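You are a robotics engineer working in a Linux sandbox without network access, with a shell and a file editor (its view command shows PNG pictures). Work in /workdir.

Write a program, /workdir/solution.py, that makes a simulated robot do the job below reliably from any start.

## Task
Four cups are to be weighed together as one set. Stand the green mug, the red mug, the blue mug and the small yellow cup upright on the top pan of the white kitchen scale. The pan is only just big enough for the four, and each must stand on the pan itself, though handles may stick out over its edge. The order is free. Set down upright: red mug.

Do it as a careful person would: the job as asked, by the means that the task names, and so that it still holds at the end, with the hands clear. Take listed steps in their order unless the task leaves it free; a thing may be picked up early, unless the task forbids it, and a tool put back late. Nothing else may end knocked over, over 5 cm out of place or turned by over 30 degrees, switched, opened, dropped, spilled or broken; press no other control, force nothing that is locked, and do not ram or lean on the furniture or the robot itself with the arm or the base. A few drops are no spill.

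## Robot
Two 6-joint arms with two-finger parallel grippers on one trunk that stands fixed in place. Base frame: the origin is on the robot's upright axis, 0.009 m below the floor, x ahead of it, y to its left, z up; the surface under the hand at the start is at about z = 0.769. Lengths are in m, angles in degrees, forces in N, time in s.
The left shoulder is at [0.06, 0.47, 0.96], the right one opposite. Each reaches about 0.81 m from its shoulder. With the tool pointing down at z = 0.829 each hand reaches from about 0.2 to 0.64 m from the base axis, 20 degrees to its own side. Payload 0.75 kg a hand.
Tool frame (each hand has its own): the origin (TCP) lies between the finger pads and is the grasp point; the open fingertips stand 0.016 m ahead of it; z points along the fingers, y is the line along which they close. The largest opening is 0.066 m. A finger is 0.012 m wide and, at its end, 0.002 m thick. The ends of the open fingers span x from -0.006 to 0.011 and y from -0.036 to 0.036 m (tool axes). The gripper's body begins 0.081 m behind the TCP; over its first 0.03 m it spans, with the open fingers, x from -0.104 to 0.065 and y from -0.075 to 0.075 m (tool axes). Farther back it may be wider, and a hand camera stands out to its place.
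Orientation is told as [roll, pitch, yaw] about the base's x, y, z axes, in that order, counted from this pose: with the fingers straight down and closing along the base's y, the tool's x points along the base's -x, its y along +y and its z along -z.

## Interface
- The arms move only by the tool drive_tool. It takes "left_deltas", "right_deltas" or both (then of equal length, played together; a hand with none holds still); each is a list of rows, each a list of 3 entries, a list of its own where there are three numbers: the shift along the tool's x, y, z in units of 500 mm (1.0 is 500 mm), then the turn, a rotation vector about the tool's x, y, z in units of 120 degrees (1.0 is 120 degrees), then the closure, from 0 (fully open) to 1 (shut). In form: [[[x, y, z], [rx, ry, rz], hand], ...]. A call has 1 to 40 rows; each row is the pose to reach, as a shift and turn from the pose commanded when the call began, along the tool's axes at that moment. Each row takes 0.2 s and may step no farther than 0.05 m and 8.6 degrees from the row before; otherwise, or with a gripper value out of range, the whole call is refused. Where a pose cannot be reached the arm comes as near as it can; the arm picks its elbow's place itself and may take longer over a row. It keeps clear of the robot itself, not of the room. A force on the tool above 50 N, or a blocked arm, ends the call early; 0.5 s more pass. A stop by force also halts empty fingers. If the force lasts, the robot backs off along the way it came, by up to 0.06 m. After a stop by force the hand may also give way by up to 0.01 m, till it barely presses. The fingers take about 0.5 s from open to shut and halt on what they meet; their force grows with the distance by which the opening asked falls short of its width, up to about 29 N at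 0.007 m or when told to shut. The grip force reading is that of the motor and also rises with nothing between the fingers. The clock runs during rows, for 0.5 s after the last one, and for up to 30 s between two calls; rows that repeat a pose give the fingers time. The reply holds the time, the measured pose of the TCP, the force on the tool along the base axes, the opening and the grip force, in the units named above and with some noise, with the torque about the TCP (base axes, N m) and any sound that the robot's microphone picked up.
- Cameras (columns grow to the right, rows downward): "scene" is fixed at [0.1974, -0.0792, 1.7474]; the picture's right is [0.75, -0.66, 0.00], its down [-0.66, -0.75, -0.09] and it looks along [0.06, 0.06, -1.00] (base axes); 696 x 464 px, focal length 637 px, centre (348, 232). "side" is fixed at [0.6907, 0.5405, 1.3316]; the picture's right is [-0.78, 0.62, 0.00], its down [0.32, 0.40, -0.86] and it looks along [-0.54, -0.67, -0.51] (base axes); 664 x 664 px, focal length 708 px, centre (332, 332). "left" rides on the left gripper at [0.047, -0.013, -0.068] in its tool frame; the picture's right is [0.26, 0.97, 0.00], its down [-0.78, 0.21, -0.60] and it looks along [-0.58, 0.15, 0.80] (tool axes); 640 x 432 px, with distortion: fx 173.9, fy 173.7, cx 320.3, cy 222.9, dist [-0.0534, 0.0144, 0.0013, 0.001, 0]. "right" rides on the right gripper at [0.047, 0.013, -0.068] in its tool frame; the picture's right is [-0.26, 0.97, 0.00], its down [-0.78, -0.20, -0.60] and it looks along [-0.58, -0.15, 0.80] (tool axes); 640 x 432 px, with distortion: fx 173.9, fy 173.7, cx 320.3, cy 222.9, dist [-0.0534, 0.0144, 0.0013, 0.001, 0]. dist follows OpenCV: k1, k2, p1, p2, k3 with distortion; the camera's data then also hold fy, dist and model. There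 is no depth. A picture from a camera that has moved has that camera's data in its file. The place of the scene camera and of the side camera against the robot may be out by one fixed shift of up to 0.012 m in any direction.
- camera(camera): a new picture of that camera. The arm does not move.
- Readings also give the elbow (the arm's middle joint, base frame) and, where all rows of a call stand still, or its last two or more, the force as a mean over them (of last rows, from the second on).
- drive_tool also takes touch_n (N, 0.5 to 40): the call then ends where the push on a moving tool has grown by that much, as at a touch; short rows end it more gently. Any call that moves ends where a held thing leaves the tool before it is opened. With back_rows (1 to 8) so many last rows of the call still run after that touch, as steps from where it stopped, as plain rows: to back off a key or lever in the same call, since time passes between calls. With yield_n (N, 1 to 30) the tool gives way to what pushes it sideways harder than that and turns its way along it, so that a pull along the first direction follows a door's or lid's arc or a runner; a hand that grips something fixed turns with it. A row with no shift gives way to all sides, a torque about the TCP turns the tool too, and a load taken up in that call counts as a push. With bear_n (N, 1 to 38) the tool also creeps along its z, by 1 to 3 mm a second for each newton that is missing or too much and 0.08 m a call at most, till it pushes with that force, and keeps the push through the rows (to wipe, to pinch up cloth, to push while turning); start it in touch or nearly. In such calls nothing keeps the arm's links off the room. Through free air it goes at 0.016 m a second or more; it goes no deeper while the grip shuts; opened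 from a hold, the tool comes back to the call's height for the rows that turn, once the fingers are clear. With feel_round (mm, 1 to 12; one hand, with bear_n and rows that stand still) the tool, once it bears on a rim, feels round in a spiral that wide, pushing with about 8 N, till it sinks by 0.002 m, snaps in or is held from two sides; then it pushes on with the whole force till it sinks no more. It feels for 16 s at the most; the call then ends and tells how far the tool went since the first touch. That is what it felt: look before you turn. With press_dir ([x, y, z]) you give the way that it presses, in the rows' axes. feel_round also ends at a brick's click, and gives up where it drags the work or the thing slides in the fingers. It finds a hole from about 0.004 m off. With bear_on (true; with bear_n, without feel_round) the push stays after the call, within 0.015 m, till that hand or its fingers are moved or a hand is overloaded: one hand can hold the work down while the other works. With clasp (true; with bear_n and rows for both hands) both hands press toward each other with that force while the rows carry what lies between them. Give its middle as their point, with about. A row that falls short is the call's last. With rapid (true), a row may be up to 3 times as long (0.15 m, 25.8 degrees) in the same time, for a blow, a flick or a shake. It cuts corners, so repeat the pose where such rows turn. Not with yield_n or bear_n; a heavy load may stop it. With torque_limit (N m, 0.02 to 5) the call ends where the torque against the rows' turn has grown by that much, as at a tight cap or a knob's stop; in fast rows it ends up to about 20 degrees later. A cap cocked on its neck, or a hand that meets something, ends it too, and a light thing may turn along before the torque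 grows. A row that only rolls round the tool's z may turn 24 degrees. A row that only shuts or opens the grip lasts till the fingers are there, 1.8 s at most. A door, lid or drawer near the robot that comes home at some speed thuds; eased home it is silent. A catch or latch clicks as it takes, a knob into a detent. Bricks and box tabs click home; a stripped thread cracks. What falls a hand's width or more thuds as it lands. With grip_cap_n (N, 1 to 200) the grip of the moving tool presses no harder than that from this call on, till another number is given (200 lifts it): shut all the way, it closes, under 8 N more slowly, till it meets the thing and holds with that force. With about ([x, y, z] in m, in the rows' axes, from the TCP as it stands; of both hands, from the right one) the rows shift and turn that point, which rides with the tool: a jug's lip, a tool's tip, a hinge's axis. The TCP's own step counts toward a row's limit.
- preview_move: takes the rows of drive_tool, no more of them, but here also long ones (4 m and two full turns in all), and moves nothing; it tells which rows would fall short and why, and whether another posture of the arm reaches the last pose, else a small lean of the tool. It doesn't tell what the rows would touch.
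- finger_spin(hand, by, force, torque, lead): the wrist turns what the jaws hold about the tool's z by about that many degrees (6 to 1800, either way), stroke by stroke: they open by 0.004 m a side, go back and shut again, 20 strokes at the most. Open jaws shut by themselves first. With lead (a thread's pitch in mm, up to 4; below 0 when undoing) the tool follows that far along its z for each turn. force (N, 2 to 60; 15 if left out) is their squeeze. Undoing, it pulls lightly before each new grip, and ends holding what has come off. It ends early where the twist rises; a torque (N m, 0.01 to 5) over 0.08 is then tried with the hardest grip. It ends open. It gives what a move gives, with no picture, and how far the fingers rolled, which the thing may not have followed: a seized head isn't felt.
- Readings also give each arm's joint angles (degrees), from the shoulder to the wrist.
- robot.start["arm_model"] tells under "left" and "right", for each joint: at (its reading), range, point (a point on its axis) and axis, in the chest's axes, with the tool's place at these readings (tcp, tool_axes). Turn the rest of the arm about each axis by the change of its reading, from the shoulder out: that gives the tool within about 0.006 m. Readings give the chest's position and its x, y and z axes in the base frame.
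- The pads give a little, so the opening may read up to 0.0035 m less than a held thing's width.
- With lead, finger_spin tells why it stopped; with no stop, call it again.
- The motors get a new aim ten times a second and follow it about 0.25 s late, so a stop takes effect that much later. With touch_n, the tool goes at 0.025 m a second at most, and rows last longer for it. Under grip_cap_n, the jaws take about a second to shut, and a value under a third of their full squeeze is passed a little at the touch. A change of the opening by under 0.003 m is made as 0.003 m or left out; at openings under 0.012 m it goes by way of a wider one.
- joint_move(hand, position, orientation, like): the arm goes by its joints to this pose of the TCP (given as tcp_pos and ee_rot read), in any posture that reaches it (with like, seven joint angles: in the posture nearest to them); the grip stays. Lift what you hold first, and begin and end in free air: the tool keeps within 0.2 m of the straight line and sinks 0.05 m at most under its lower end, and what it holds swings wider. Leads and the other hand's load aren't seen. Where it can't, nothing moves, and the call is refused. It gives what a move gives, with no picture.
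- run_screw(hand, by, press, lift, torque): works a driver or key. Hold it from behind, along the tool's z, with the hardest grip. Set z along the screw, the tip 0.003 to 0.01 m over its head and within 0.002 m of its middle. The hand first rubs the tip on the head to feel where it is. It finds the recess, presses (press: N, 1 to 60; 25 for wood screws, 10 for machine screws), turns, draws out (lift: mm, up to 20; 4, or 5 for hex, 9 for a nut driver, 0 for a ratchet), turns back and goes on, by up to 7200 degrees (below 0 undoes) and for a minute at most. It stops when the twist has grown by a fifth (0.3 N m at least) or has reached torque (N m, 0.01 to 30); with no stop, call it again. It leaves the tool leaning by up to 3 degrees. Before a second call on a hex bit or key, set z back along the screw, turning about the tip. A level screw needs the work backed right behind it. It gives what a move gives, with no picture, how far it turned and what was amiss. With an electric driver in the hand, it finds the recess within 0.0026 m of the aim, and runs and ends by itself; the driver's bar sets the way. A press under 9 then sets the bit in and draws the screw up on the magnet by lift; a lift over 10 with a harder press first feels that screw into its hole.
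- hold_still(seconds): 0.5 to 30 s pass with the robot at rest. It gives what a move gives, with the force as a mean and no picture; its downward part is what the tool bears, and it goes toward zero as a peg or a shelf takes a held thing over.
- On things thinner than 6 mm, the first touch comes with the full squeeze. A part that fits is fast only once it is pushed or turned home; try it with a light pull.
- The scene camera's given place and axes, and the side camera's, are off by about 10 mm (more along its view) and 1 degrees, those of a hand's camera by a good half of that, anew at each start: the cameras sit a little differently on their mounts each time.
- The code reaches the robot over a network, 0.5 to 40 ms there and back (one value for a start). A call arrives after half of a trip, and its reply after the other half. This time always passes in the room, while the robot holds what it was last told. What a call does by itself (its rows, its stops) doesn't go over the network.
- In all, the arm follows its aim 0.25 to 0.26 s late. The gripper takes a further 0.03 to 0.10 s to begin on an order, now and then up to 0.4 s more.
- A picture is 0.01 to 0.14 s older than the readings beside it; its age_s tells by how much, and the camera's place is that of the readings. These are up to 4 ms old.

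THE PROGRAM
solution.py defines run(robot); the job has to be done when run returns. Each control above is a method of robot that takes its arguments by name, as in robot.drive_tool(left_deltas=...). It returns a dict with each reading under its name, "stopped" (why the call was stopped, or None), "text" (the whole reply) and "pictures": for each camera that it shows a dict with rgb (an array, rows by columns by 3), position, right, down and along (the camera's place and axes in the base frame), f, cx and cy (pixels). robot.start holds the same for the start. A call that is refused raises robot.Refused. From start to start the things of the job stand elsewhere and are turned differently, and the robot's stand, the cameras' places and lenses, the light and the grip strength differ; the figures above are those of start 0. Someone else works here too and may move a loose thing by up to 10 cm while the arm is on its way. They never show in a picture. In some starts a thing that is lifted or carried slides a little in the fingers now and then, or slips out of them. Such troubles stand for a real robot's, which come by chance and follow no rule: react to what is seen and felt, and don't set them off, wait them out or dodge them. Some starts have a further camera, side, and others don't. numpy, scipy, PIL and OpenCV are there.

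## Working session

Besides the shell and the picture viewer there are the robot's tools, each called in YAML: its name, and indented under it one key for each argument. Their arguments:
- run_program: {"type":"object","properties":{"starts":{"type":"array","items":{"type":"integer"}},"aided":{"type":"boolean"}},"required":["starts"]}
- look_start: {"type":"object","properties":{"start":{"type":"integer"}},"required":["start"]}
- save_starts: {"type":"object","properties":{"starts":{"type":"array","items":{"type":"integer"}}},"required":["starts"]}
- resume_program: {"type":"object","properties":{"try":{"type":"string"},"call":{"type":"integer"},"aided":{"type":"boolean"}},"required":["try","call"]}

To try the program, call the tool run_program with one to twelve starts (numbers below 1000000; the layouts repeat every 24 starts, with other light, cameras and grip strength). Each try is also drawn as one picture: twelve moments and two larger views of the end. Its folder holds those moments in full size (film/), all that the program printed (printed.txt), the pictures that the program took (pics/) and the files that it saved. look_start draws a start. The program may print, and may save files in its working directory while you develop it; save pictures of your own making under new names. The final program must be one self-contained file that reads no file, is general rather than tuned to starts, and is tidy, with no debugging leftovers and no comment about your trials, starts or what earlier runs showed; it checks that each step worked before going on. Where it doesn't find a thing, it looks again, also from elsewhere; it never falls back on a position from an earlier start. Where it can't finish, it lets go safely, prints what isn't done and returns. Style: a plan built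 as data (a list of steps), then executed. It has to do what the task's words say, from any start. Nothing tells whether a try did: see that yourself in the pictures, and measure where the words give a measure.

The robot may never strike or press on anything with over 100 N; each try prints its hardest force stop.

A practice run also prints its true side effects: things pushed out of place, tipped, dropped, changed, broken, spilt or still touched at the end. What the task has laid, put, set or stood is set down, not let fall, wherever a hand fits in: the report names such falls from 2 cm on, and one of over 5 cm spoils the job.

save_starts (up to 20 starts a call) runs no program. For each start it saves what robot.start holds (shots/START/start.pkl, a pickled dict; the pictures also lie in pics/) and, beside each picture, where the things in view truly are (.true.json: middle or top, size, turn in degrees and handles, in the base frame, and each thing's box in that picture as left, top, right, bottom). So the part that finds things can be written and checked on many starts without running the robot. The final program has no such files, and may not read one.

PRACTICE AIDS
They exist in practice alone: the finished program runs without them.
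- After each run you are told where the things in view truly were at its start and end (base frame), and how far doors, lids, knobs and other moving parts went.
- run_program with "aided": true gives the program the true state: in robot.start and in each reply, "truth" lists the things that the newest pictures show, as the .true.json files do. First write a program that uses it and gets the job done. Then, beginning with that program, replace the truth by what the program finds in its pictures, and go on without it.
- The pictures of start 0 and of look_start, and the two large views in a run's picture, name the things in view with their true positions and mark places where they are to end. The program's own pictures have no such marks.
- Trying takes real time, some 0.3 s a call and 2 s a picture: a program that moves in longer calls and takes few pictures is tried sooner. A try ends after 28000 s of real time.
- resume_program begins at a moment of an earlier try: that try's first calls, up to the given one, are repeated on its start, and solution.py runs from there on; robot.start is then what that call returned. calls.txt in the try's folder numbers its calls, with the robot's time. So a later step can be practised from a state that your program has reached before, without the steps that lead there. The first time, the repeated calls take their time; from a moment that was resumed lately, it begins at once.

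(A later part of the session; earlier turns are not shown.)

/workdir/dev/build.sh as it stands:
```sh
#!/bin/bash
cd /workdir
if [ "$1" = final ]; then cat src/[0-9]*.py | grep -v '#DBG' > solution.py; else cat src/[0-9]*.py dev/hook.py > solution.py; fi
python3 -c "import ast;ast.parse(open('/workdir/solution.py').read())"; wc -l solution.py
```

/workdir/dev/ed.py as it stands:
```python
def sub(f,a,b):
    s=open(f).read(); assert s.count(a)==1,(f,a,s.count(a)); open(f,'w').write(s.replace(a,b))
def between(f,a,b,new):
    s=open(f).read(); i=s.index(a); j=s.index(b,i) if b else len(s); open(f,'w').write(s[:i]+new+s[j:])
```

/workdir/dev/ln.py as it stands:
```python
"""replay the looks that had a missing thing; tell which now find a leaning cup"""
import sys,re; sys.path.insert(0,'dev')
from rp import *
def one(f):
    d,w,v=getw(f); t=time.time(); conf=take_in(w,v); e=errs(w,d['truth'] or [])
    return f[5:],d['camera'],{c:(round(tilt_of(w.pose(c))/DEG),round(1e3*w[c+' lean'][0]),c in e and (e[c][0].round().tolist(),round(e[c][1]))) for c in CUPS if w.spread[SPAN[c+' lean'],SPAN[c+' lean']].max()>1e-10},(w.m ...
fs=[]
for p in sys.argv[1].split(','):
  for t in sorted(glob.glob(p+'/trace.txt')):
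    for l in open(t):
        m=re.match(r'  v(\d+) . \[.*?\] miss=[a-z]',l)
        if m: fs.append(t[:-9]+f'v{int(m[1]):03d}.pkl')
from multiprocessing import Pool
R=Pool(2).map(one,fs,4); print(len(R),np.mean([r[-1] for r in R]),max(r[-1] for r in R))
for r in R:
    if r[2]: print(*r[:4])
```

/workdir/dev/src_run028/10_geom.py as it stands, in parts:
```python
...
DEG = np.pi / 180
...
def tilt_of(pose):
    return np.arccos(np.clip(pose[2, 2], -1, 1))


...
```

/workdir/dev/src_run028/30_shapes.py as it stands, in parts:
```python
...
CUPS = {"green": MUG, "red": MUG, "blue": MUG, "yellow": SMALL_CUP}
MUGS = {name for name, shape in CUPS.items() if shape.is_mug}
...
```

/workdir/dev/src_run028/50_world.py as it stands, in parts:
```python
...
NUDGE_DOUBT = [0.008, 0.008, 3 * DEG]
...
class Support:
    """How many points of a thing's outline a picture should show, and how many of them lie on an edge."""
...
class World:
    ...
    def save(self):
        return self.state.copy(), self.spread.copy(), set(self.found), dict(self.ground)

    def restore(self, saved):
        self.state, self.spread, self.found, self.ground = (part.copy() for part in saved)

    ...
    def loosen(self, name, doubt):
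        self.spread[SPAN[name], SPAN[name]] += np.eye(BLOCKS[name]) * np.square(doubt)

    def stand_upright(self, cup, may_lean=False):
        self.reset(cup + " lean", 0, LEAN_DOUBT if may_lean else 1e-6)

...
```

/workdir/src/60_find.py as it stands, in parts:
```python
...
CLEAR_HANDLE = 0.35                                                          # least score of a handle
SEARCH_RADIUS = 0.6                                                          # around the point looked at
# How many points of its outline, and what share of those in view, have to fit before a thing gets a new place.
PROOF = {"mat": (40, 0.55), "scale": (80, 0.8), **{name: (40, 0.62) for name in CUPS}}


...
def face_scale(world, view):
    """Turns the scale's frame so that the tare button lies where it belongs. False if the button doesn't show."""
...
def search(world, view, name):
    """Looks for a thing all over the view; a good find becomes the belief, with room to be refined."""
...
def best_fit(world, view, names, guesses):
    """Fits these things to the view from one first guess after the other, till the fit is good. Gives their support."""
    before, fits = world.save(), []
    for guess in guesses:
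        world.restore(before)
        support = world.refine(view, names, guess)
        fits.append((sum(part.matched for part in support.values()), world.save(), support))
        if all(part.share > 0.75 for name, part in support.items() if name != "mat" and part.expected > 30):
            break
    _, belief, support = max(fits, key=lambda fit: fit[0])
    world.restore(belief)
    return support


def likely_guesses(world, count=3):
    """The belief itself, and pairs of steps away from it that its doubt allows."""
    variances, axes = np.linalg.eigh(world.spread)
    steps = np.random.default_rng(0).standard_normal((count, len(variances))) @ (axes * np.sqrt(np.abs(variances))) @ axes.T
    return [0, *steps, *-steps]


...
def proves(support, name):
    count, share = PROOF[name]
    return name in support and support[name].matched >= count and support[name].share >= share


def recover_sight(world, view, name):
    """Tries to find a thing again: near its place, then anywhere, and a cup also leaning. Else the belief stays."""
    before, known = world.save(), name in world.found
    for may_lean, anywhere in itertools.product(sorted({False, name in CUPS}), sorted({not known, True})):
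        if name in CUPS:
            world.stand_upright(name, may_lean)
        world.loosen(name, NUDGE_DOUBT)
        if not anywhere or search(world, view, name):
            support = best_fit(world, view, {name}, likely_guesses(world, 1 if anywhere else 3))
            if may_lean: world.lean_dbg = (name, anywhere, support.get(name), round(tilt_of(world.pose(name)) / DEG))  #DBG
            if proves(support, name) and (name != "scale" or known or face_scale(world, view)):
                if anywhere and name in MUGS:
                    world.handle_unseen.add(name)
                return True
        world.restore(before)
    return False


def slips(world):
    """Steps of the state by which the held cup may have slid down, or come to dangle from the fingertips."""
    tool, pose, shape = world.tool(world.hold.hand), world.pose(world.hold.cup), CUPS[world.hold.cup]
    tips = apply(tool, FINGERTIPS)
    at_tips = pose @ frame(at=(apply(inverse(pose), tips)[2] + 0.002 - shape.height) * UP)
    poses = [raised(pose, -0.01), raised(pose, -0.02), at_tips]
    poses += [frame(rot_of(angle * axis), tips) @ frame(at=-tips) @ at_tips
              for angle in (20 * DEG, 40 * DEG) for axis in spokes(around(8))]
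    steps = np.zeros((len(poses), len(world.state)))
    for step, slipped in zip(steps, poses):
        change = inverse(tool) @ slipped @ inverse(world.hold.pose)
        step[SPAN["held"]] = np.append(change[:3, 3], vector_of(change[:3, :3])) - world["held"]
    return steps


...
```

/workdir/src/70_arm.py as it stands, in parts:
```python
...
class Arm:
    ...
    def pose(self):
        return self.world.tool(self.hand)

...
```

```bash
cd /workdir && export OMP_NUM_THREADS=1 && python3 - <<'E'
import sys; sys.path.insert(0,'dev')
from ed import *
sub('src/60_find.py','''            if may_lean: world.lean_dbg = (name, anywhere, support.get(name), round(tilt_of(world.pose(name)) / DEG))  #DBG
            if proves(support, name) and (name != "scale" or known or face_scale(world, view)):
''','''            if may_lean and (support.get(name, Support()).share < GOOD_FIT or tilt_of(world.pose(name)) > MOST_LEAN):
                continue
            if proves(support, name) and (name != "scale" or known or face_scale(world, view)):
''')
between('src/60_find.py','def recover_sight','def slips','''def recover_sight(world, view, name):
    """Tries to find a thing again: near its place, then anywhere, and a cup also leaning. Else the belief stays."""
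    before, known = world.save(), name in world.found
    for may_lean, anywhere in itertools.product(sorted({False, name in CUPS}), sorted({not known, True})):
        if name in CUPS:
            world.stand_upright(name, may_lean)
        world.loosen(name, NUDGE_DOUBT)
        if not anywhere or search(world, view, name):
            support = best_fit(world, view, {name}, likely_guesses(world, 1 if anywhere else 3)).get(name, Support())
            credible = not may_lean or support.share > GOOD_FIT and tilt_of(world.pose(name)) < MOST_LEAN
            if credible and proves(support, name) and (name != "scale" or known or face_scale(world, view)):
                if anywhere and name in MUGS:
                    world.handle_unseen.add(name)
                return True
        world.restore(before)
    return False


''')
sub('src/60_find.py','''    return name in support and support[name].matched >= count and support[name].share >= share
''','''    return support.matched >= count and support.share >= share
''')
sub('src/60_find.py','''part.share > 0.75 for name''','''part.share > GOOD_FIT for name''')
sub('src/60_find.py','''SEARCH_RADIUS = 0.6                                                          # around the point looked at
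''','''SEARCH_RADIUS = 0.6                                                          # around the point looked at
GOOD_FIT = 0.75                                                              # share of an outline that lies on edges
MOST_LEAN = 35 * DEG                                                         # of a cup that has its foot on an edge
''')
sub('dev/ln.py',"(w.missing,getattr(w,'lean_dbg',None)),time.time()-t","w.missing,time.time()-t")
E
grep -n "proves" src/*.py dev/*.py | head; tail -c 200 src/70_arm.py | cat -A | tail -3; for f in src/[0-9]*.py; do echo $f $(tail -n 3 $f | cat -A | cut -c1-20 | tr '\n' '|') '...' $(head -n 2 $f | cut -c1-10| tr '\n' '|'); done; cat src/30_shapes.py src/40_view.py
```

```text
src/40_view.py:7:# An edge's quality: over the first it shows the right colour; over the second it only helps a fit and proves nothing.
src/60_find.py:180:def proves(support, name):
src/60_find.py:195:            if credible and proves(support, name) and (name != "scale" or known or face_scale(world, view)):
dev/final_019.py:361:# An edge's quality: over the first it shows the right colour; over the second it only helps a fit and proves nothing.
dev/final_019.py:885:def proves(support, name):
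dev/final_019.py:895:        if proves(best_fit(world, view, {name}, likely_guesses(world)), name):
dev/final_019.py:898:    if search(world, view, name) and proves(best_fit(world, view, {name}, likely_guesses(world, 1)), name):
p(self):$
        """Opens the fingers only a little, so that a wall which clings to one of them is not dragged far."""$
        self.set_opening(min(self.opening + 2 * FINGER_CLEARANCE, FULL_OPENING))$
src/10_geom.py UP = np.array([0.0, |FINGERS_DOWN = np.di|$| ... import ite|from datac|
src/20_kin.py roll, pitch, yaw| return frame(rot|$| ... # --------|# The arms|
src/30_shapes.py & (x > n| & (x < n|$| ... # --------|# The shap|
src/40_view.py bend = np.mi| return offse|$| ... # --------|# Pictures|
src/50_world.py return {name| for |$| ... # --------|# What is |
src/60_find.py world.missing = | return confirmed|$| ... # --------|# Finding |
src/70_arm.py def ease_grip(se| """Opens the| self.set_ope| ... # --------|# Driving |
src/80_plan.py good = [sets[k] | return next((tra|$| ... # --------|# Planning|
src/90_job.py except (Trou| print("P| job.give_up()$| ... # --------|# The job|
# ----------------------------------------------------------------------------------------------
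# The shapes of the things and of the hand, each in its own frame
# ----------------------------------------------------------------------------------------------

@dataclass(frozen=True)
class CupShape:
    height: float
    top_radius: float
    base_radius: float      # of the outer wall, carried on down to the ground
    foot_rounding: float
    wall: float
    lip_level: float        # of the middle of the rounded lip
    is_mug: bool            # mugs have a handle and are white inside
    grip_depth: float       # of the grasp point under the rim
    grip_force: float       # at most
    best_lean: float        # of the hand, so that its camera sees the wall

    def radius_at(self, z):
        return self.base_radius + (self.top_radius - self.base_radius) * z / self.height

    @property
    def taper(self):
        return np.arctan2(self.top_radius - self.base_radius, self.height)


MUG = CupShape(0.095, 0.040, 0.0375, 0.0055, 0.004, 0.0937, True, 0.022, 200, 15 * DEG)
SMALL_CUP = CupShape(0.050, 0.037, 0.0283, 0.005, 0.0015, 0.0495, False, 0.008, 10, 22 * DEG)
CUPS = {"green": MUG, "red": MUG, "blue": MUG, "yellow": SMALL_CUP}
MUGS = {name for name, shape in CUPS.items() if shape.is_mug}
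GLAZE_EDGE = (0.0383, 0.0958)       # radius and height of the circle where a mug's white meets its colour
HANDLE = np.array([[0.037 + 0.035 * np.sin(a), 0, 0.054 + 0.029 * np.cos(a)] for a in np.linspace(0.15, 3.0, 11)])
HANDLE_RADIUS = 0.0065
MIRROR_VIEW = 0.22                  # sine of the angle under which a glossy wall mirrors the table and shows no colour

TABLE_HEIGHT = 0.761                # nominal; the cameras find the true one
MAT_HALF, MAT_CORNER, MAT_TOP = np.array([0.225, 0.300]), 0.012, 0.003
GRID_HALF, GRID_PITCH = np.array([0.200, 0.275]), 0.010
PLATE_HALF, PLATE_CORNER, PLATE_TOP, PLATE_THICKNESS = np.array([0.0847, 0.1097]), 0.0205, 0.021, 0.0044
PAN_MIDDLE = np.array([0.0, 0.018])     # the pan is the plate less its display end
TARE_BUTTON = np.array([0.055, -0.086])
TRUNK = np.array([[-0.23, -0.61, 0.775], [0.19, 0.61, 0.845]])      # the slab that bears the shoulders

# A finger along the tool's z: its edges in x, and its thickness outward from the pad.
FINGER_Z = [-0.100, -0.058, -0.046, -0.038, 0.000, 0.016]
FINGER_X_LOW = [-0.028, -0.028, -0.025, -0.022, -0.011, -0.005]
FINGER_X_HIGH = [0.022, 0.023, 0.023, 0.018, 0.009, 0.005]
FINGER_THICK = [0.025, 0.025, 0.023, 0.020, 0.007, 0.002]
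FINGERTIPS = np.array([0, 0, FINGER_Z[-1]])
# Two straight edges of a finger that its hand's camera sees against the room.
FINGER_EDGES = np.array([[[-0.0034, 0.0003, 0.012], [-0.0242, 0.006, -0.048]],
                         [[0.0074, 0.0022, 0.012], [0.0165, 0.019, -0.030]]])


@dataclass
class Contour:
    """Points on an edge of a thing, with the edge's direction and the side that is outside."""
    points: np.ndarray
    along: np.ndarray
    outward: np.ndarray
    kind: str               # the colour map that drops from inside to outside

    def part(self, keep):
        return Contour(self.points[keep], self.along[keep], self.outward[keep], self.kind)


def rounded_rectangle(half, corner, spacing):
    """Points on the outline, and the outward normals there."""
    points, normals = [], []
    for k, signs in enumerate([(1, 1, 0), (-1, 1, 0), (-1, -1, 0), (1, -1, 0)]):
        middle = np.append(half - corner, 0) * signs
        arc = spokes(k * np.pi / 2 + np.arange(0, np.pi / 2, spacing / corner))
        run = np.arange(0, 2 * (half[k % 2] - corner), spacing)[:, None]
        side = spokes(np.array([(k + 1) * np.pi / 2]))
        points += [middle + corner * arc, middle + corner * side + run * np.cross(UP, side)]
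        normals += [arc, side + 0 * run]
    return np.vstack(points), np.vstack(normals)


PLATE_OUTLINE = rounded_rectangle(PLATE_HALF, PLATE_CORNER, 0.003)
MAT_OUTLINE = rounded_rectangle(MAT_HALF, MAT_CORNER, 0.008)


def slab_contour(outline, top, thickness, eye, kind):
    points, normals = outline
    facing = ((eye - points) * normals).sum(1) > 0
    return Contour(points + np.outer(top - thickness * facing, UP), np.cross(UP, normals), normals, kind)


def grid_contour():
    """The lines printed on the mat, one point between each two crossings."""
    points, along = [], []
    for axis in (0, 1):
        lines = [np.arange(-h, h + 1e-6, GRID_PITCH) for h in GRID_HALF]
        lines[axis] = lines[axis][:-1] + GRID_PITCH / 2
        points.append(np.array([(x, y, MAT_TOP) for x in lines[0] for y in lines[1]]))
        along.append(np.tile(np.eye(3)[axis], (len(points[-1]), 1)))
    return Contour(np.vstack(points), np.vstack(along), np.cross(np.vstack(along), UP), "grid")


GRID = grid_contour()


def ring_contour(radial, radius, height, rounding, eye, kind):
    """The outer outline of a ring with a round section, at these azimuths."""
    core, tangent = radius * radial + height * UP, np.cross(UP, radial)
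    out = unit(np.cross(tangent, core - eye))
    out *= np.sign((out * radial).sum(1))[:, None]
    return Contour(core + rounding * out, tangent, out, kind)


def cup_contours(name, eye):
    """The outline of a cup as seen from the eye, and a mug's white rim."""
    shape, radial = CUPS[name], spokes(around(90))
    normal = radial * np.cos(shape.taper) - UP * np.sin(shape.taper)
    frontal = (unit(eye - shape.radius_at(shape.height / 2) * radial - shape.height / 2 * UP) * normal).sum(1)
    mirrors = frontal.max() < MIRROR_VIEW and np.linalg.norm(eye - shape.height * UP) < 0.2
    facing = (frontal > 0) & (not mirrors)
    lip = ring_contour(radial, shape.top_radius - shape.wall / 2, shape.lip_level, shape.wall / 2, eye, name)
    contours = [ring_contour(radial[facing], shape.radius_at(shape.foot_rounding) - shape.foot_rounding,
                             shape.foot_rounding, shape.foot_rounding, eye, name)]
    lip_shows = ~facing
    if shape.is_mug:
        glaze = ring_contour(radial, *GLAZE_EDGE, 0.0, eye, "white")
        lip_shows &= ((lip.points - glaze.points) * lip.outward).sum(1) > 0.011 * np.linalg.norm(lip.points - eye, axis=1)
        contours.append(glaze)
    contours.append(lip.part(lip_shows))
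    grazing = shape.radius_at(eye[2]) / max(np.hypot(*eye[:2]), 1e-9)
    if grazing < 0.97 and not mirrors:
        z = np.arange(shape.foot_rounding + 0.002, shape.height - 0.003, 0.004)[:, None]
        for side in (-1, 1):
            out = spokes(np.arctan2(eye[1], eye[0]) + side * np.arccos(grazing))
            contours.append(Contour(shape.radius_at(z) * out + z * UP, UP + np.tan(shape.taper) * out + 0 * z,
                                    out + 0 * z, name))
    return contours


def finger_contours(opening):
    contours, shares = [], np.linspace(0, 1, 20)[:, None]
    for side, ((start, end), x_out) in itertools.product((-1, 1), zip(FINGER_EDGES, (-1, 1))):
        mirror = np.array([1, side, 1])
        points = (start + shares * (end - start) + [0, opening / 2, 0]) * mirror
        contours.append(Contour(points, unit(end - start) * mirror + 0 * shares,
                                np.array([x_out, x_out, 0]) * mirror + 0 * shares, "dark"))
    return contours


def behind_body(shape, eye, points, margin):
    """Which points a cup's body hides from the eye."""
    ray = points - eye
    climb = np.where(np.abs(ray[:, 2]) < 1e-9, 1e-9, ray[:, 2])
    ends = np.sort([(0 - eye[2]) / climb, (shape.height + margin - eye[2]) / climb], 0)
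    first, last = np.maximum(ends[0], 0), np.minimum(ends[1], 1)
    nearest = np.clip(-(ray[:, :2] @ eye[:2]) / np.maximum((ray[:, :2] ** 2).sum(1), 1e-12), first, last)
    hidden = np.zeros(len(points), bool)
    for share in (first, nearest, last):
        at = eye + share[:, None] * ray
        hidden |= np.hypot(at[:, 0], at[:, 1]) < shape.radius_at(at[:, 2]) + margin
    return hidden & (first < last)


def behind_handle(eye, points, margin, reach=1.0):
    """Which points the handle hides; with reach over 1, also those that have it close behind them."""
    ray, to_bar = points - eye, HANDLE - eye
    shares = np.clip(ray @ to_bar.T / (ray ** 2).sum(1)[:, None], 0, reach)
    gaps = np.linalg.norm(shares[..., None] * ray[:, None] - to_bar, axis=-1)
    return gaps.min(1) < HANDLE_RADIUS + margin


def crossings(eye, points, level):
    """Where the lines of sight down to these points pass this level."""
    share = np.clip((level - eye[2]) / np.minimum(points[:, 2] - eye[2], -1e-9), 0, 1)
    return eye + share[:, None] * (points - eye)


def behind_plate(eye, points, margin):
    covered = (np.abs(crossings(eye, points, PLATE_TOP)[:, :2]) < PLATE_HALF + margin).all(1)
    return (points[:, 2] < PLATE_TOP - 0.01) & (covered | (np.abs(points[:, :2]) < PLATE_HALF).all(1))


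def behind_trunk(eye, points):
    return box_gap(TRUNK[:, :2], crossings(eye, points, TRUNK[1, 2])[:, :2]) < -0.005


def behind_fingers(opening, eye, points, margin):
    ray = points - eye
    length = np.linalg.norm(ray, axis=1, keepdims=True)
    depth = np.minimum(np.arange(0.02, 0.125, 0.003), length)
    x, y, z = np.moveaxis(eye + (depth / length)[..., None] * ray[:, None], -1, 0)
    out = np.abs(y) - opening / 2
    return ((z < FINGER_Z[-1] + margin) & (out > -margin) & (out < np.interp(z, FINGER_Z, FINGER_THICK) + margin)
            & (x > np.interp(z, FINGER_Z, FINGER_X_LOW) - margin)
            & (x < np.interp(z, FINGER_Z, FINGER_X_HIGH) + margin)).any(1)

# ----------------------------------------------------------------------------------------------
# Pictures
# ----------------------------------------------------------------------------------------------

# The drop of a colour map across an edge that leaves no doubt.
CLEAR_DROP = {"red": 0.3, "green": 0.15, "blue": 0.17, "yellow": 0.18, "mat": 0.25, "white": 0.45, "dark": 0.5}
# An edge's quality: over the first it shows the right colour; over the second it only helps a fit and proves nothing.
CLEAR_EDGE, FAINT_EDGE = 0.25, 0.1


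def white_balanced(rgb):
    """The picture less the colour cast that its nearly grey parts show."""
    levels = np.log(cv2.GaussianBlur(rgb, (0, 0), 1.5)[::3, ::3].reshape(-1, 3) + 14)
    grey = levels[(np.ptp(levels, axis=1) < 0.2) & (levels.min(1) > np.log(70)) & (levels.max(1) < np.log(260))]
    return rgb * np.exp(np.median(grey[:, 1:2] - grey, 0)) if len(grey) > 100 else rgb


def colour_maps(rgb):
    """How much each colour shows. They rest on ratios of the channels, so light and shade matter little.
    A mug's edge mirrors the table and is only tinged with its colour, so the mugs' maps go on below zero."""
    r, g, b = np.moveaxis(np.log(cv2.GaussianBlur(white_balanced(rgb), (0, 0), 0.7) + 14), -1, 0)
    high, low = np.maximum(np.maximum(r, g), b), np.minimum(np.minimum(r, g), b)
    return {"red": np.maximum(r - g - 0.7 * np.maximum(g - b, 0) - 0.08, -0.1),
            "green": np.maximum(np.minimum(g - r + 0.5 * np.minimum(g - b, 0.4), g - b - 0.15 * (g - r)) - 0.03, -0.1),
            "blue": np.maximum(b - g - 0.5 * np.maximum(r - g, 0), -0.15),
            "yellow": np.maximum(g - b - np.maximum(0.5 * (r - g), 1.5 * (g - r)), 0),
            "mat": np.maximum(g - r - 1.3 * np.abs(g - b - 0.03), 0),
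            "white": 2 * low - high, "dark": -high}


def camera_pose(picture):
    u, _, v = np.linalg.svd(np.array([picture["right"], picture["down"], picture["along"]]).T)
    return frame(u @ v, picture["position"])


class View:
    """A picture with its lens, its camera's place as told, and maps of how much each colour shows."""

    def __init__(self, camera, picture, opening=FULL_OPENING):
        self.camera, self.opening = camera, opening
        self.told_pose = camera_pose(picture)
        self.focal = np.array([picture["f"], picture.get("fy", picture["f"])])
        self.centre = np.array([picture["cx"], picture["cy"]]) - 0.5
        self.lens = picture.get("dist", np.zeros(5))
        self.rgb = np.asarray(picture["rgb"], np.float32)
        self.size = np.array(self.rgb.shape[1::-1])
        self.maps = colour_maps(self.rgb)

    def pixels(self, points):
        """Where points, given in the camera's frame, fall in the picture."""
        depth = np.maximum(points[..., 2], 1e-3)
        x, y = np.clip(points[..., 0] / depth, -4, 4), np.clip(points[..., 1] / depth, -4, 4)
        k1, k2, p1, p2, k3 = self.lens
        r2 = x * x + y * y
        bulge = 1 + r2 * (k1 + r2 * (k2 + r2 * k3))
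        return np.stack([x * bulge + 2 * p1 * x * y + p2 * (r2 + 2 * x * x),
                         y * bulge + 2 * p2 * x * y + p1 * (r2 + 2 * y * y)], -1) * self.focal + self.centre

    def holds(self, pixels, border=4):
        return ((pixels > border) & (pixels < self.size - 1 - border)).all(-1)

    @staticmethod
    def sample(image, pixels):
        """The image's values at a two-dimensional array of pixels."""
        return cv2.remap(image, pixels.astype(np.float32), None, cv2.INTER_LINEAR, borderMode=cv2.BORDER_REPLICATE)

    def profiles(self, image, pixels, normals, offsets, width):
        """The image across each edge point, averaged over a short stretch of the edge."""
        lines = pixels[:, None] + offsets[:, None] * normals[:, None]
        sideways = (normals[:, ::-1] * (1, -1) * np.reshape(width, (-1, 1)))[:, None]
        return sum(self.sample(image, lines + k * sideways) for k in (-1, -0.5, 0, 0.5, 1)) / 5

    def find_edges(self, kind, pixels, normals, reach, cell):
        """Along each normal, within its reach, the offset of the best edge of this kind and its quality (0 to 1)."""
        steps = int(2 * reach.max()) + 8
        offsets = np.arange(-steps, steps + 1) / 2
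        if kind == "grid":
            colour = self.profiles(self.rgb, pixels, normals, offsets, 0.3 * cell).mean(2)
            mat = self.profiles(self.maps["mat"], pixels, normals, offsets, 0.3 * cell)
            colour = np.log(cv2.GaussianBlur(colour, (5, 1), 1.0) + 15)
            sharp = colour - (np.roll(colour, 5, 1) + np.roll(colour, -5, 1)) / 2
            quality = np.clip(sharp / 0.1, 0, 1) * (np.minimum(np.roll(mat, 5, 1), np.roll(mat, -5, 1)) > 0.15)
        else:
            colour = self.profiles(self.rgb, pixels, normals, offsets, 1.5)
            level = self.profiles(self.maps[kind], pixels, normals, offsets, 1.5)
            sharp = np.linalg.norm(np.roll(colour, 2, 1) - np.roll(colour, -2, 1), axis=2)
            inside = np.max([np.roll(level, k, 1) for k in (2, 4, 6)], 0)
            outside = np.minimum(np.roll(level, -4, 1), np.roll(level, -2, 1))
            least = CLEAR_EDGE * (kind in CUPS) * (reach[:, None] < 5)
            quality = np.clip((inside - outside) / CLEAR_DROP[kind], least, 1) * sharp / (sharp + 12)
        before, after = np.roll(sharp, 1, 1), np.roll(sharp, -1, 1)
        quality = quality * ((sharp >= before) & (sharp > after) & (np.abs(offsets) <= reach[:, None]))
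        at = np.arange(len(pixels)), np.argmax(quality * (1 - 0.3 * (offsets / reach[:, None]) ** 2), 1)
        bend = np.minimum(before[at] - 2 * sharp[at] + after[at], -1e-6)
        return offsets[at[1]] + np.clip((before[at] - after[at]) / bend, -1, 1) / 4, quality[at]
```

```bash
cd /workdir && export OMP_NUM_THREADS=1 && python3 - <<'E'
import glob
fs=sorted(glob.glob('src/[0-9]*.py'))
for f in fs:
    s=open(f).read().rstrip('\n')+'\n'
    if f!=fs[-1]: s+='\n\n'
    open(f,'w').write(s)
E
dev/build.sh final; python3 -m pyflakes solution.py 2>&1 | head; awk '{ if (length($0)>120) c++ ; if (length($0)>m) m=length($0)} END {print c, m}' solution.py; python3 - <<'E'
import ast,re,collections
s=open('/workdir/solution.py').read(); t=ast.parse(s)
names=set()
for n in ast.walk(t):
    if isinstance(n,(ast.FunctionDef,ast.ClassDef)): names.add(n.name)
for n in t.body:
    if isinstance(n,ast.Assign):
        for x in ast.walk(n.targets[0]):
            if isinstance(x,ast.Name): names.add(x.id)
for n in ast.walk(t):
    if isinstance(n,ast.Attribute) and isinstance(n.ctx,ast.Store): names.add(n.attr)
c=collections.Counter(re.findall(r'\w+',s))
print([n for n in names if c[n]<2])
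E
grep -n -i "debug\|trial\|start [0-9]\|print(" solution.py
```

```text
1848 solution.py
python3.13: No module named pyflakes
15 126
['__getitem__']
580:    # Poses, by the belief or by a trial state
668:        trials = [self.seen_poses(view, self.state + 1e-6 * step) for step in np.eye(len(self.state))]
669:        slopes = {name: np.array([trial[name] - pose for trial in trials]) / 1e-6 for name, pose in poses.items()}
951:        trial = best_fit(world, view, names | {cup}, [*slips(world), *likely_guesses(world, 2)])
952:        if trial.get(cup, Support()).share > (1 + kept.share) / 2 and trial[cup].confirms:
953:            return trial
1830:                print("While letting go:", trouble)
1832:        print("Not done. Not seen standing on the pan:", ", ".join(sorted(undone or CUPS)))
1844:                print("All four cups stand on the pan.")
1847:            print("Planning anew:", trouble)
```

```bash
cd /workdir && dev/build.sh && cat dev/hook.py && cp -r src dev/src_run029
```

```text
1915 solution.py

# ---- development hook ----
import pickle as _pk, time as _tm, sys as _sys
_LOG=open('trace.txt','w',buffering=1); _N=[0]; _SNAP=[]
def _p(*a): print(*a,file=_LOG)
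np.set_printoptions(linewidth=200,precision=1,suppress=True)
def _draw(view,dbg,sc=1.5):
    im=cv2.resize((255*(view.rgb[:,:,::-1]/255)**.8).astype(np.uint8),None,fx=sc,fy=sc,interpolation=cv2.INTER_CUBIC)
    for name,kind,px,n,off,q in dbg:
        for p,o,qq in zip(px,off,q):
            c=(0,0,255) if qq<=.25 else (0,255,255) if abs(o)>1.6 else (255,0,255) if kind!='grid' else (255,255,255)
            cv2.circle(im,tuple(int(v) for v in np.round(((p+.5)*sc-.5)*16)),16,c,-1,cv2.LINE_AA,4)
    return im
_take=take_in
def take_in(world,view):
    _N[0]+=1; pre=_pk.dumps({k:v for k,v in world.__dict__.items() if k not in('debug','hold')}); hold=world.hold and (world.hold.cup,world.hold.hand,world.hold.pose)
    t0=world.tool(view.camera) if view.camera in HANDS else None
    r=_take(world,view)
    _pk.dump(dict(world=pre,hold=hold,camera=view.camera,opening=view.opening,pic=_LAST['pic'],truth=_LAST['truth']),open(f'v{_N[0]:03d}.pkl','wb'))
    world.debug=[]; m=world.match(view,world.found,0*world.spread,3,True); sup=''
    if m:
        on=(m[2]>.25)&(np.abs(m[0])<np.hypot(1.6,m[4])); sup=' '.join(f'{k[0].upper() if k in HANDS else k[0]}{(m[5]==k).sum()}:{on[m[5]==k].mean():.1f}' for k in sorted(set(m[5].tolist())))
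    cv2.imwrite(f'v{_N[0]:03d}.jpg',_draw(view,world.debug))
    txt=f"  v{_N[0]} {view.camera[0]} [{sup}] miss={''.join(k[0] for k in world.missing)}"
    if t0 is not None: txt+=f" dT={1e3*(world.tool(view.camera)-t0)[:3,3]}"
    if world.hold:
        c=world.pose(world.hold.cup); txt+=f" held={world['held']*[1e3,1e3,1e3,57,57,57]} tilt={tilt_of(c)/DEG:.1f} sc={1e3*(inverse(world.pose('scale'))@c)[:3,3]-[0,18,21]}"
        tr=_LAST['truth']
        if tr:
            sc=[t for t in tr if t['name']=='kitchen scale pan']; cs=[t for t in tr if 'mug' in t['name'] or t['name']=='weighing cup']
            if sc and cs:
                def ax(t):
                    a=np.radians(t['yaw']); return np.array(t['centre'][:2])-(0.018*np.array([np.cos(a),np.sin(a)]) if 'mug' in t['name'] else 0)
                rel=[(rot_z(-np.radians(sc[0]['yaw']))[:2,:2]@(ax(t)-sc[0]['top'][:2]),t) for t in cs]; me=(inverse(world.pose('scale'))@c)[:2,3]-[0,.018]
                p,t=min(rel,key=lambda r:np.linalg.norm(r[0]-me)); txt+=f" true={1e3*np.append(p,t['foot_top_z'][0]-sc[0]['top'][2])} {t['tilt']}"
    _p(txt); return r
_LAST={}
_fj=Arm.follow_joints
def _fj2(self,path,free=True):
    q0=self.joints.copy(); g=np.array(path)[-1]
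    try: _fj(self,path,free)
    finally: _p(f"  mv {self.hand[0]} n{len(path)} dq={(g-q0)/DEG} miss={np.round((self.joints-g)/DEG,2).tolist()} {1e3*(tool_pose(self.hand,self.joints)-tool_pose(self.hand,g))[:3,3]} op={self.opening} t={self.reply['t']}")
Arm.follow_joints=_fj2
def _wrap(n):
    f=getattr(Job,n)
    def g(self,*a):
        _p(n,*( [a[0].cup,a[0].corner,a[0].hand,round(a[0].cost,1)] if a and isinstance(a[0],Transfer) else []))
        try: return f(self,*a)
        except Trouble as e: _p('TROUBLE',e); raise
    setattr(Job,n,g)
for _n in (*ACTIONS,'survey','put_aside','clear_hands','give_up'): _wrap(_n)
class _R:
    def __init__(s,r): s.r=r; s.start=r.start; s.Refused=r.Refused
    def camera(s,camera):
        r=s.r.camera(camera=camera); _LAST.update(pic=r['pictures'][camera],truth=r.get('truth')); return r
    def __getattr__(s,n):
        def f(**k):
            r=getattr(s.r,n)(**k)
            extra=[x for x in r if not x.startswith(('left_','right_','chest')) and x not in('t','stopped','text','pictures','truth') and 'joints allow' not in x]
            if r.get('stopped') or extra: _p('  REPLY',r.get('stopped'),[(x,r[x]) for x in extra])
            return r
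        return f
_run=run
def run(robot):
    _run(_R(robot))
```

run_program:
  starts: [112,113,114,115,116,117,118,119,120,121,122,123]
  aided: false

```text
start 112: the program ran to its end; ended at 223 s after 123 calls; force stops 0; side effects: none; picture: runs/029_start112/film.png
truly, at the start (base frame, m): weighing cup middle [0.279, 0.05, 0.783], turned -84.0 degrees; kitchen scale pan top [0.439, 0.015, 0.779], turned 6.0 degrees; rinsing mug middle [0.295, -0.107, 0.805], turned -84.0 degrees; mug middle [0.307, -0.316, 0.805], turned 97.0 degrees; mug middle [0.262, 0.217, 0.805], turned 96.0 degrees; kitchen scale middle [0.44, -0.003, 0.77], turned 6.0 degrees; kitchen scale tare button middle [0.504, -0.083, 0.78], slid to -0.0 (shut 0.0, open 0.002); cutting mat middle [0.574, 0.021, 0.759], turned -84.0 degrees; plastic lump middle [0.597, 0.042, 0.766]; white bowl middle [0.63, 0.152, 0.791], turned -84.0 degrees
truly, at the end (base frame, m): weighing cup middle [0.391, 0.052, 0.804], turned -76.0 degrees; kitchen scale pan top [0.439, 0.015, 0.779], turned 6.0 degrees; rinsing mug middle [0.499, -0.036, 0.826], turned -60.0 degrees; mug middle [0.388, -0.043, 0.826], turned -141.0 degrees; mug middle [0.484, 0.077, 0.826], turned 67.0 degrees; spoon middle [0.522, 0.664, 0.767], turned -3.0 degrees; probe thermometer middle [0.579, -0.612, 0.766], turned -84.0 degrees; slotted spoon middle [0.602, 0.602, 0.769], turned 11.0 degrees
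truly, parts that move: kitchen scale tare button slides from 0 (shut) to 2 (open) mm: -0 at the start, -0 to -0 on the way, -0 at the end; thermometer button slides from 0 (shut) to 2 (open) mm: -0 at the start, -0 to -0 on the way, -0 at the end
All four cups stand on the pan.

start 113: the program ran to its end; ended at 229 s after 123 calls; force stops 0; side effects: none; picture: runs/029_start113/film.png
truly, at the start (base frame, m): weighing cup middle [0.303, -0.054, 0.785], turned -175.0 degrees; kitchen scale pan top [0.461, -0.07, 0.781], turned 3.0 degrees; rinsing mug middle [0.313, -0.185, 0.807], turned -87.0 degrees; mug middle [0.321, -0.334, 0.807], turned -87.0 degrees; mug middle [0.294, 0.141, 0.807], turned 93.0 degrees; kitchen scale tare button middle [0.522, -0.171, 0.782], slid to -0.0 (shut 0.0, open 0.002); kitchen scale middle [0.462, -0.088, 0.772], turned 3.0 degrees; green bowl middle [0.644, -0.198, 0.793], turned -87.0 degrees; ceramic tile middle [0.634, -0.469, 0.763], turned -82.0 degrees; ball-ended modelling tool middle [0.705, -0.314, 0.767], turned 21.0 degrees; cutting mat middle [0.597, -0.07, 0.761], turned -87.0 degrees; plastic lump middle [0.621, -0.05, 0.768]; probe thermometer middle [0.573, -0.702, 0.768], turned -87.0 degrees; wooden modelling stick middle [0.763, -0.191, 0.767], turned -63.0 degrees
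truly, at the end (base frame, m): weighing cup middle [0.418, -0.031, 0.806], turned -173.0 degrees; kitchen scale pan top [0.461, -0.07, 0.781], turned 3.0 degrees; rinsing mug middle [0.409, -0.125, 0.828], turned -130.0 degrees; mug middle [0.518, -0.121, 0.828], turned -43.0 degrees; mug middle [0.513, -0.014, 0.828], turned 47.0 degrees; probe thermometer middle [0.573, -0.702, 0.768], turned -87.0 degrees
truly, parts that move: kitchen scale tare button slides from 0 (shut) to 2 (open) mm: -0 at the start, -0 to -0 on the way, -0 at the end; thermometer button slides from 0 (shut) to 2 (open) mm: -0 at the start, -0 to -0 on the way, -0 at the end
All four cups stand on the pan.

start 114: the program ran to its end; ended at 239 s after 129 calls; force stops 0; side effects: none; picture: runs/029_start114/film.png
truly, at the start (base frame, m): weighing cup middle [0.303, 0.055, 0.782], turned -91.0 degrees; kitchen scale pan top [0.457, -0.001, 0.778], turned -1.0 degrees; rinsing mug middle [0.299, -0.103, 0.804], turned -91.0 degrees; mug middle [0.295, -0.253, 0.804], turned -91.0 degrees; mug middle [0.308, 0.167, 0.804], turned -91.0 degrees; kitchen scale tare button middle [0.509, -0.106, 0.779], slid to -0.0 (shut 0.0, open 0.002); kitchen scale middle [0.456, -0.019, 0.769], turned -1.0 degrees; green bowl middle [0.628, -0.143, 0.79], turned -91.0 degrees; cutting mat middle [0.591, -0.012, 0.758], turned -91.0 degrees; plastic lump middle [0.617, 0.006, 0.765]
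truly, at the end (base frame, m): weighing cup middle [0.415, 0.041, 0.803], turned -107.0 degrees; kitchen scale pan top [0.457, -0.001, 0.778], turned -1.0 degrees; rinsing mug middle [0.404, -0.056, 0.825], turned -126.0 degrees; mug middle [0.509, -0.057, 0.825], turned -51.0 degrees; mug middle [0.515, 0.049, 0.825], turned 28.0 degrees; heat gun middle [0.589, -0.684, 0.786], turned 89.0 degrees
truly, parts that move: kitchen scale tare button slides from 0 (shut) to 2 (open) mm: -0 at the start, -0 to -0 on the way, -0 at the end; thermometer button slides from 0 (shut) to 2 (open) mm: -0 at the start, -0 to -0 on the way, -0 at the end; heat gun switch slides from 0 (shut) to 10 (open) mm: 0 at the start, 0 to 0 on the way, 0 at the end
All four cups stand on the pan.

start 115: the program ran to its end; ended at 273 s after 144 calls; force stops 0; side effects: none; picture: runs/029_start115/film.png
truly, at the start (base frame, m): weighing cup middle [0.505, -0.507, 0.787], turned 133.0 degrees; kitchen scale pan top [0.547, -0.692, 0.783], turned -47.0 degrees; rinsing mug middle [0.364, -0.65, 0.809], turned -137.0 degrees; mug middle [0.254, -0.751, 0.809], turned -137.0 degrees; mug middle [0.603, -0.429, 0.809], turned 43.0 degrees; kitchen scale middle [0.534, -0.704, 0.774], turned -47.0 degrees
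truly, at the end (base frame, m): weighing cup middle [0.552, -0.632, 0.808], turned 100.0 degrees; kitchen scale pan top [0.547, -0.692, 0.783], turned -47.0 degrees; rinsing mug middle [0.47, -0.69, 0.83], turned -177.0 degrees; mug middle [0.546, -0.77, 0.83], turned -91.0 degrees; mug middle [0.623, -0.694, 0.83], turned 0.0 degrees
truly, parts that move: kitchen scale tare button slides from 0 (shut) to 2 (open) mm: -0 at the start, -0 to -0 on the way, -0 at the end
Planning anew: the green cup has slid in the fingers
All four cups stand on the pan.

start 116: the program ran to its end; ended at 236 s after 124 calls; force stops 0; side effects: none; picture: runs/029_start116/film.png
truly, at the start (base frame, m): weighing cup middle [0.251, 0.034, 0.778], turned -177.0 degrees; kitchen scale pan top [0.443, 0.04, 0.774], turned 5.0 degrees; rinsing mug middle [0.297, -0.078, 0.8], turned -85.0 degrees; mug middle [0.309, -0.228, 0.8], turned -85.0 degrees; mug middle [0.269, 0.222, 0.8], turned 5.0 degrees; kitchen scale tare button middle [0.506, -0.06, 0.775], slid to -0.0 (shut 0.0, open 0.002); kitchen scale middle [0.444, 0.022, 0.765], turned 5.0 degrees; white bowl middle [0.637, 0.173, 0.786], turned -85.0 degrees; green bowl middle [0.628, -0.084, 0.786], turned -85.0 degrees; cutting mat middle [0.578, 0.042, 0.754], turned -85.0 degrees; plastic lump middle [0.602, 0.063, 0.761]; ball-ended modelling tool middle [0.692, -0.199, 0.76], turned 23.0 degrees; checked tea towel middle [0.597, 0.469, 0.764], its own corners [[0.476, 0.543, 0.756], [0.475, 0.533, 0.762], [0.47, 0.526, 0.768], [0.487, 0.547, 0.771]], 26% lying open; ceramic tile middle [0.625, -0.355, 0.756], turned -80.0 degrees; plastic roller middle [0.741, 0.221, 0.769], turned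 -94.0 degrees
truly, at the end (base frame, m): weighing cup middle [0.4, 0.077, 0.799], turned -129.0 degrees; kitchen scale pan top [0.443, 0.04, 0.774], turned 5.0 degrees; rinsing mug middle [0.392, -0.017, 0.821], turned -129.0 degrees; mug middle [0.502, -0.01, 0.821], turned -38.0 degrees; mug middle [0.492, 0.099, 0.821], turned 50.0 degrees; probe thermometer middle [0.569, -0.59, 0.761], turned -85.0 degrees
truly, parts that move: kitchen scale tare button slides from 0 (shut) to 2 (open) mm: -0 at the start, -0 to -0 on the way, -0 at the end; heat gun switch slides from 0 (shut) to 10 (open) mm: 0 at the start, 0 to 0 on the way, 0 at the end; thermometer button slides from 0 (shut) to 2 (open) mm: -0 at the start, -0 to -0 on the way, -0 at the end
All four cups stand on the pan.

start 117: the program ran to its end; ended at 296 s after 159 calls; force stops 0; side effects: none; picture: runs/029_start117/film.png
truly, at the start (base frame, m): weighing cup middle [0.456, 0.581, 0.789], turned -38.0 degrees; kitchen scale pan top [0.593, 0.671, 0.785], turned 52.0 degrees; rinsing mug middle [0.542, 0.476, 0.811], turned 141.0 degrees; mug middle [0.697, 0.391, 0.811], turned -38.0 degrees; mug middle [0.324, 0.685, 0.811], turned 142.0 degrees
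truly, at the end (base frame, m): weighing cup middle [0.534, 0.665, 0.81], turned -47.0 degrees; kitchen scale pan top [0.593, 0.671, 0.785], turned 52.0 degrees; rinsing mug middle [0.59, 0.599, 0.832], turned -129.0 degrees; mug middle [0.668, 0.68, 0.832], turned 9.0 degrees; mug middle [0.583, 0.748, 0.832], turned 97.0 degrees
truly, parts that move: kitchen scale tare button slides from 0 (shut) to 2 (open) mm: -0 at the start, -0 to -0 on the way, -0 at the end
Planning anew: the red cup has slid in the fingers
All four cups stand on the pan.

start 118: the program ran to its end; ended at 223 s after 122 calls; force stops 0; side effects: none; picture: runs/029_start118/film.png
truly, at the start (base frame, m): weighing cup middle [0.511, -0.516, 0.789], turned -141.0 degrees; kitchen scale pan top [0.567, -0.67, 0.785], turned -51.0 degrees; rinsing mug middle [0.371, -0.603, 0.811], turned -141.0 degrees; mug middle [0.27, -0.708, 0.811], turned -141.0 degrees; mug middle [0.635, -0.415, 0.811], turned 127.0 degrees
truly, at the end (base frame, m): weighing cup middle [0.625, -0.679, 0.81], turned -165.0 degrees; kitchen scale pan top [0.567, -0.67, 0.785], turned -51.0 degrees; rinsing mug middle [0.492, -0.659, 0.832], turned 170.0 degrees; mug middle [0.558, -0.747, 0.832], turned -94.0 degrees; mug middle [0.575, -0.594, 0.832], turned 85.0 degrees
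truly, parts that move: kitchen scale tare button slides from 0 (shut) to 2 (open) mm: -0 at the start, -0 to -0 on the way, -0 at the end
All four cups stand on the pan.

start 119: the program ran to its end; ended at 228 s after 125 calls; force stops 0; side effects: none; picture: runs/029_start119/film.png
truly, at the start (base frame, m): weighing cup middle [0.271, 0.084, 0.779], turned -85.0 degrees; kitchen scale pan top [0.43, 0.045, 0.775], turned 5.0 degrees; rinsing mug middle [0.284, -0.073, 0.801], turned -85.0 degrees; mug middle [0.314, -0.221, 0.801], turned -84.0 degrees; mug middle [0.258, 0.251, 0.801], turned 95.0 degrees; kitchen scale middle [0.432, 0.027, 0.766], turned 5.0 degrees; kitchen scale tare button middle [0.494, -0.054, 0.776], slid to -0.0 (shut 0.0, open 0.002); cutting mat middle [0.565, 0.048, 0.755], turned -85.0 degrees; plastic lump middle [0.589, 0.069, 0.762]; white bowl middle [0.624, 0.178, 0.787], turned -85.0 degrees; green bowl middle [0.616, -0.078, 0.787], turned -85.0 degrees
truly, at the end (base frame, m): weighing cup middle [0.386, 0.082, 0.8], turned -64.0 degrees; kitchen scale pan top [0.43, 0.045, 0.775], turned 5.0 degrees; rinsing mug middle [0.385, -0.016, 0.822], turned -114.0 degrees; mug middle [0.484, -0.007, 0.822], turned -56.0 degrees; mug middle [0.479, 0.104, 0.822], turned 52.0 degrees; thermometer button middle [0.55, -0.499, 0.77], slid to -0.0 (shut 0.0, open 0.002); probe thermometer middle [0.557, -0.584, 0.762], turned -85.0 degrees
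truly, parts that move: kitchen scale tare button slides from 0 (shut) to 2 (open) mm: -0 at the start, -0 to -0 on the way, -0 at the end; thermometer button slides from 0 (shut) to 2 (open) mm: -0 at the start, -0 to -0 on the way, -0 at the end; heat gun switch slides from 0 (shut) to 10 (open) mm: 0 at the start, 0 to 0 on the way, 0 at the end
All four cups stand on the pan.

start 120: the program ran to its end; ended at 316 s after 137 calls; force stops 0; side effects: none; picture: runs/029_start120/film.png
truly, at the start (base frame, m): weighing cup middle [0.325, -0.025, 0.794], turned 3.0 degrees; kitchen scale pan top [0.487, -0.036, 0.79], turned 5.0 degrees; rinsing mug middle [0.342, -0.155, 0.817], turned -85.0 degrees; mug middle [0.355, -0.304, 0.817], turned -85.0 degrees; mug middle [0.314, 0.17, 0.817], turned 95.0 degrees; kitchen scale tare button middle [0.551, -0.134, 0.791], slid to -0.0 (shut 0.0, open 0.002); kitchen scale middle [0.489, -0.054, 0.781], turned 5.0 degrees; green bowl middle [0.674, -0.158, 0.803], turned -85.0 degrees; cutting mat middle [0.622, -0.032, 0.771], turned -85.0 degrees; plastic lump middle [0.646, -0.011, 0.777]; ball-ended modelling tool middle [0.738, -0.273, 0.777], turned 23.0 degrees; ceramic tile middle [0.672, -0.429, 0.773], turned -80.0 degrees
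truly, at the end (base frame, m): weighing cup middle [0.525, 0.009, 0.815], turned 23.0 degrees; kitchen scale pan top [0.487, -0.036, 0.79], turned 5.0 degrees; rinsing mug middle [0.438, -0.093, 0.838], turned -130.0 degrees; mug middle [0.547, -0.084, 0.838], turned -40.0 degrees; mug middle [0.439, 0.02, 0.838], turned 103.0 degrees
truly, parts that move: kitchen scale tare button slides from 0 (shut) to 2 (open) mm: -0 at the start, -0 to -0 on the way, -0 at the end; thermometer button slides from 0 (shut) to 2 (open) mm: -0 at the start, -0 to -0 on the way, -0 at the end
Planning anew: the right hand does not see the red cup
All four cups stand on the pan.

start 121: the program ran to its end; ended at 256 s after 130 calls; force stops 0; side effects: none; picture: runs/029_start121/film.png
truly, at the start (base frame, m): weighing cup middle [0.534, -0.442, 0.784], turned 41.0 degrees; kitchen scale pan top [0.573, -0.628, 0.78], turned -49.0 degrees; rinsing mug middle [0.391, -0.581, 0.807], turned -139.0 degrees; mug middle [0.278, -0.68, 0.807], turned -139.0 degrees; mug middle [0.637, -0.367, 0.807], turned 41.0 degrees; kitchen scale middle [0.56, -0.64, 0.771], turned -49.0 degrees; kitchen scale tare button middle [0.531, -0.738, 0.781], slid to -0.0 (shut 0.0, open 0.002)
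truly, at the end (base frame, m): weighing cup middle [0.577, -0.569, 0.805], turned 25.0 degrees; kitchen scale pan top [0.573, -0.628, 0.78], turned -49.0 degrees; rinsing mug middle [0.5, -0.631, 0.828], turned -155.0 degrees; mug middle [0.569, -0.705, 0.828], turned -94.0 degrees; mug middle [0.65, -0.633, 0.828], turned -1.0 degrees
truly, parts that move: kitchen scale tare button slides from 0 (shut) to 2 (open) mm: -0 at the start, -0 to -0 on the way, -0 at the end; thermometer button slides from 0 (shut) to 2 (open) mm: -0 at the start, -0 to -0 on the way, -0 at the end
Planning anew: the right hand does not see the blue cup
All four cups stand on the pan.

start 122: the program ran to its end; ended at 237 s after 129 calls; force stops 0; side effects: none; picture: runs/029_start122/film.png
truly, at the start (base frame, m): weighing cup middle [0.279, 0.027, 0.777], turned -83.0 degrees; kitchen scale pan top [0.439, -0.006, 0.773], turned 7.0 degrees; rinsing mug middle [0.268, -0.11, 0.799], turned -82.0 degrees; mug middle [0.316, -0.279, 0.799], turned -83.0 degrees; mug middle [0.253, 0.172, 0.799], turned -173.0 degrees; kitchen scale tare button middle [0.506, -0.103, 0.774], slid to -0.0 (shut 0.0, open 0.002); kitchen scale middle [0.441, -0.024, 0.764], turned 7.0 degrees; green bowl middle [0.629, -0.122, 0.785], turned -83.0 degrees; cutting mat middle [0.574, 0.002, 0.753], turned -83.0 degrees; plastic lump middle [0.597, 0.024, 0.76]; white bowl middle [0.627, 0.134, 0.785], turned -83.0 degrees; ball-ended modelling tool middle [0.698, -0.235, 0.759], turned 25.0 degrees; ceramic tile middle [0.637, -0.393, 0.755], turned -78.0 degrees
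truly, at the end (base frame, m): weighing cup middle [0.475, 0.04, 0.798], turned -76.0 degrees; kitchen scale pan top [0.439, -0.006, 0.773], turned 7.0 degrees; rinsing mug middle [0.395, -0.07, 0.82], turned -113.0 degrees; mug middle [0.5, -0.055, 0.82], turned -39.0 degrees; mug middle [0.379, 0.038, 0.82], turned 148.0 degrees; thermometer button middle [0.58, -0.545, 0.768], slid to -0.0 (shut 0.0, open 0.002)
truly, parts that move: kitchen scale tare button slides from 0 (shut) to 2 (open) mm: -0 at the start, -0 to -0 on the way, -0 at the end; thermometer button slides from 0 (shut) to 2 (open) mm: -0 at the start, -0 to -0 on the way, -0 at the end
All four cups stand on the pan.

start 123: the program ran to its end; ended at 229 s after 121 calls; force stops 0; side effects: none; picture: runs/029_start123/film.png
truly, at the start (base frame, m): weighing cup middle [0.266, 0.03, 0.779], turned -84.0 degrees; kitchen scale pan top [0.426, -0.004, 0.775], turned 6.0 degrees; rinsing mug middle [0.292, -0.134, 0.801], turned -83.0 degrees; mug middle [0.3, -0.276, 0.801], turned -84.0 degrees; mug middle [0.247, 0.197, 0.801], turned 96.0 degrees; kitchen scale middle [0.428, -0.022, 0.766], turned 6.0 degrees; kitchen scale tare button middle [0.492, -0.101, 0.776], slid to -0.0 (shut 0.0, open 0.002); cutting mat middle [0.561, 0.003, 0.755], turned -84.0 degrees; plastic lump middle [0.584, 0.025, 0.762]; white bowl middle [0.615, 0.135, 0.787], turned -84.0 degrees; green bowl middle [0.615, -0.121, 0.787], turned -84.0 degrees; ceramic tile middle [0.62, -0.392, 0.757], turned -79.0 degrees; ball-ended modelling tool middle [0.682, -0.234, 0.761], turned 24.0 degrees; plastic roller middle [0.718, 0.187, 0.77], turned -93.0 degrees
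truly, at the end (base frame, m): weighing cup middle [0.379, 0.035, 0.8], turned -121.0 degrees; kitchen scale pan top [0.426, -0.004, 0.775], turned 6.0 degrees; rinsing mug middle [0.387, -0.066, 0.822], turned -99.0 degrees; mug middle [0.485, -0.051, 0.822], turned -37.0 degrees; mug middle [0.47, 0.059, 0.822], turned 68.0 degrees; spoon middle [0.503, 0.646, 0.762], turned -3.0 degrees; slotted spoon middle [0.583, 0.585, 0.765], turned 11.0 degrees
truly, parts that move: kitchen scale tare button slides from 0 (shut) to 2 (open) mm: -0 at the start, -0 to -0 on the way, -0 at the end
All four cups stand on the pan.
```

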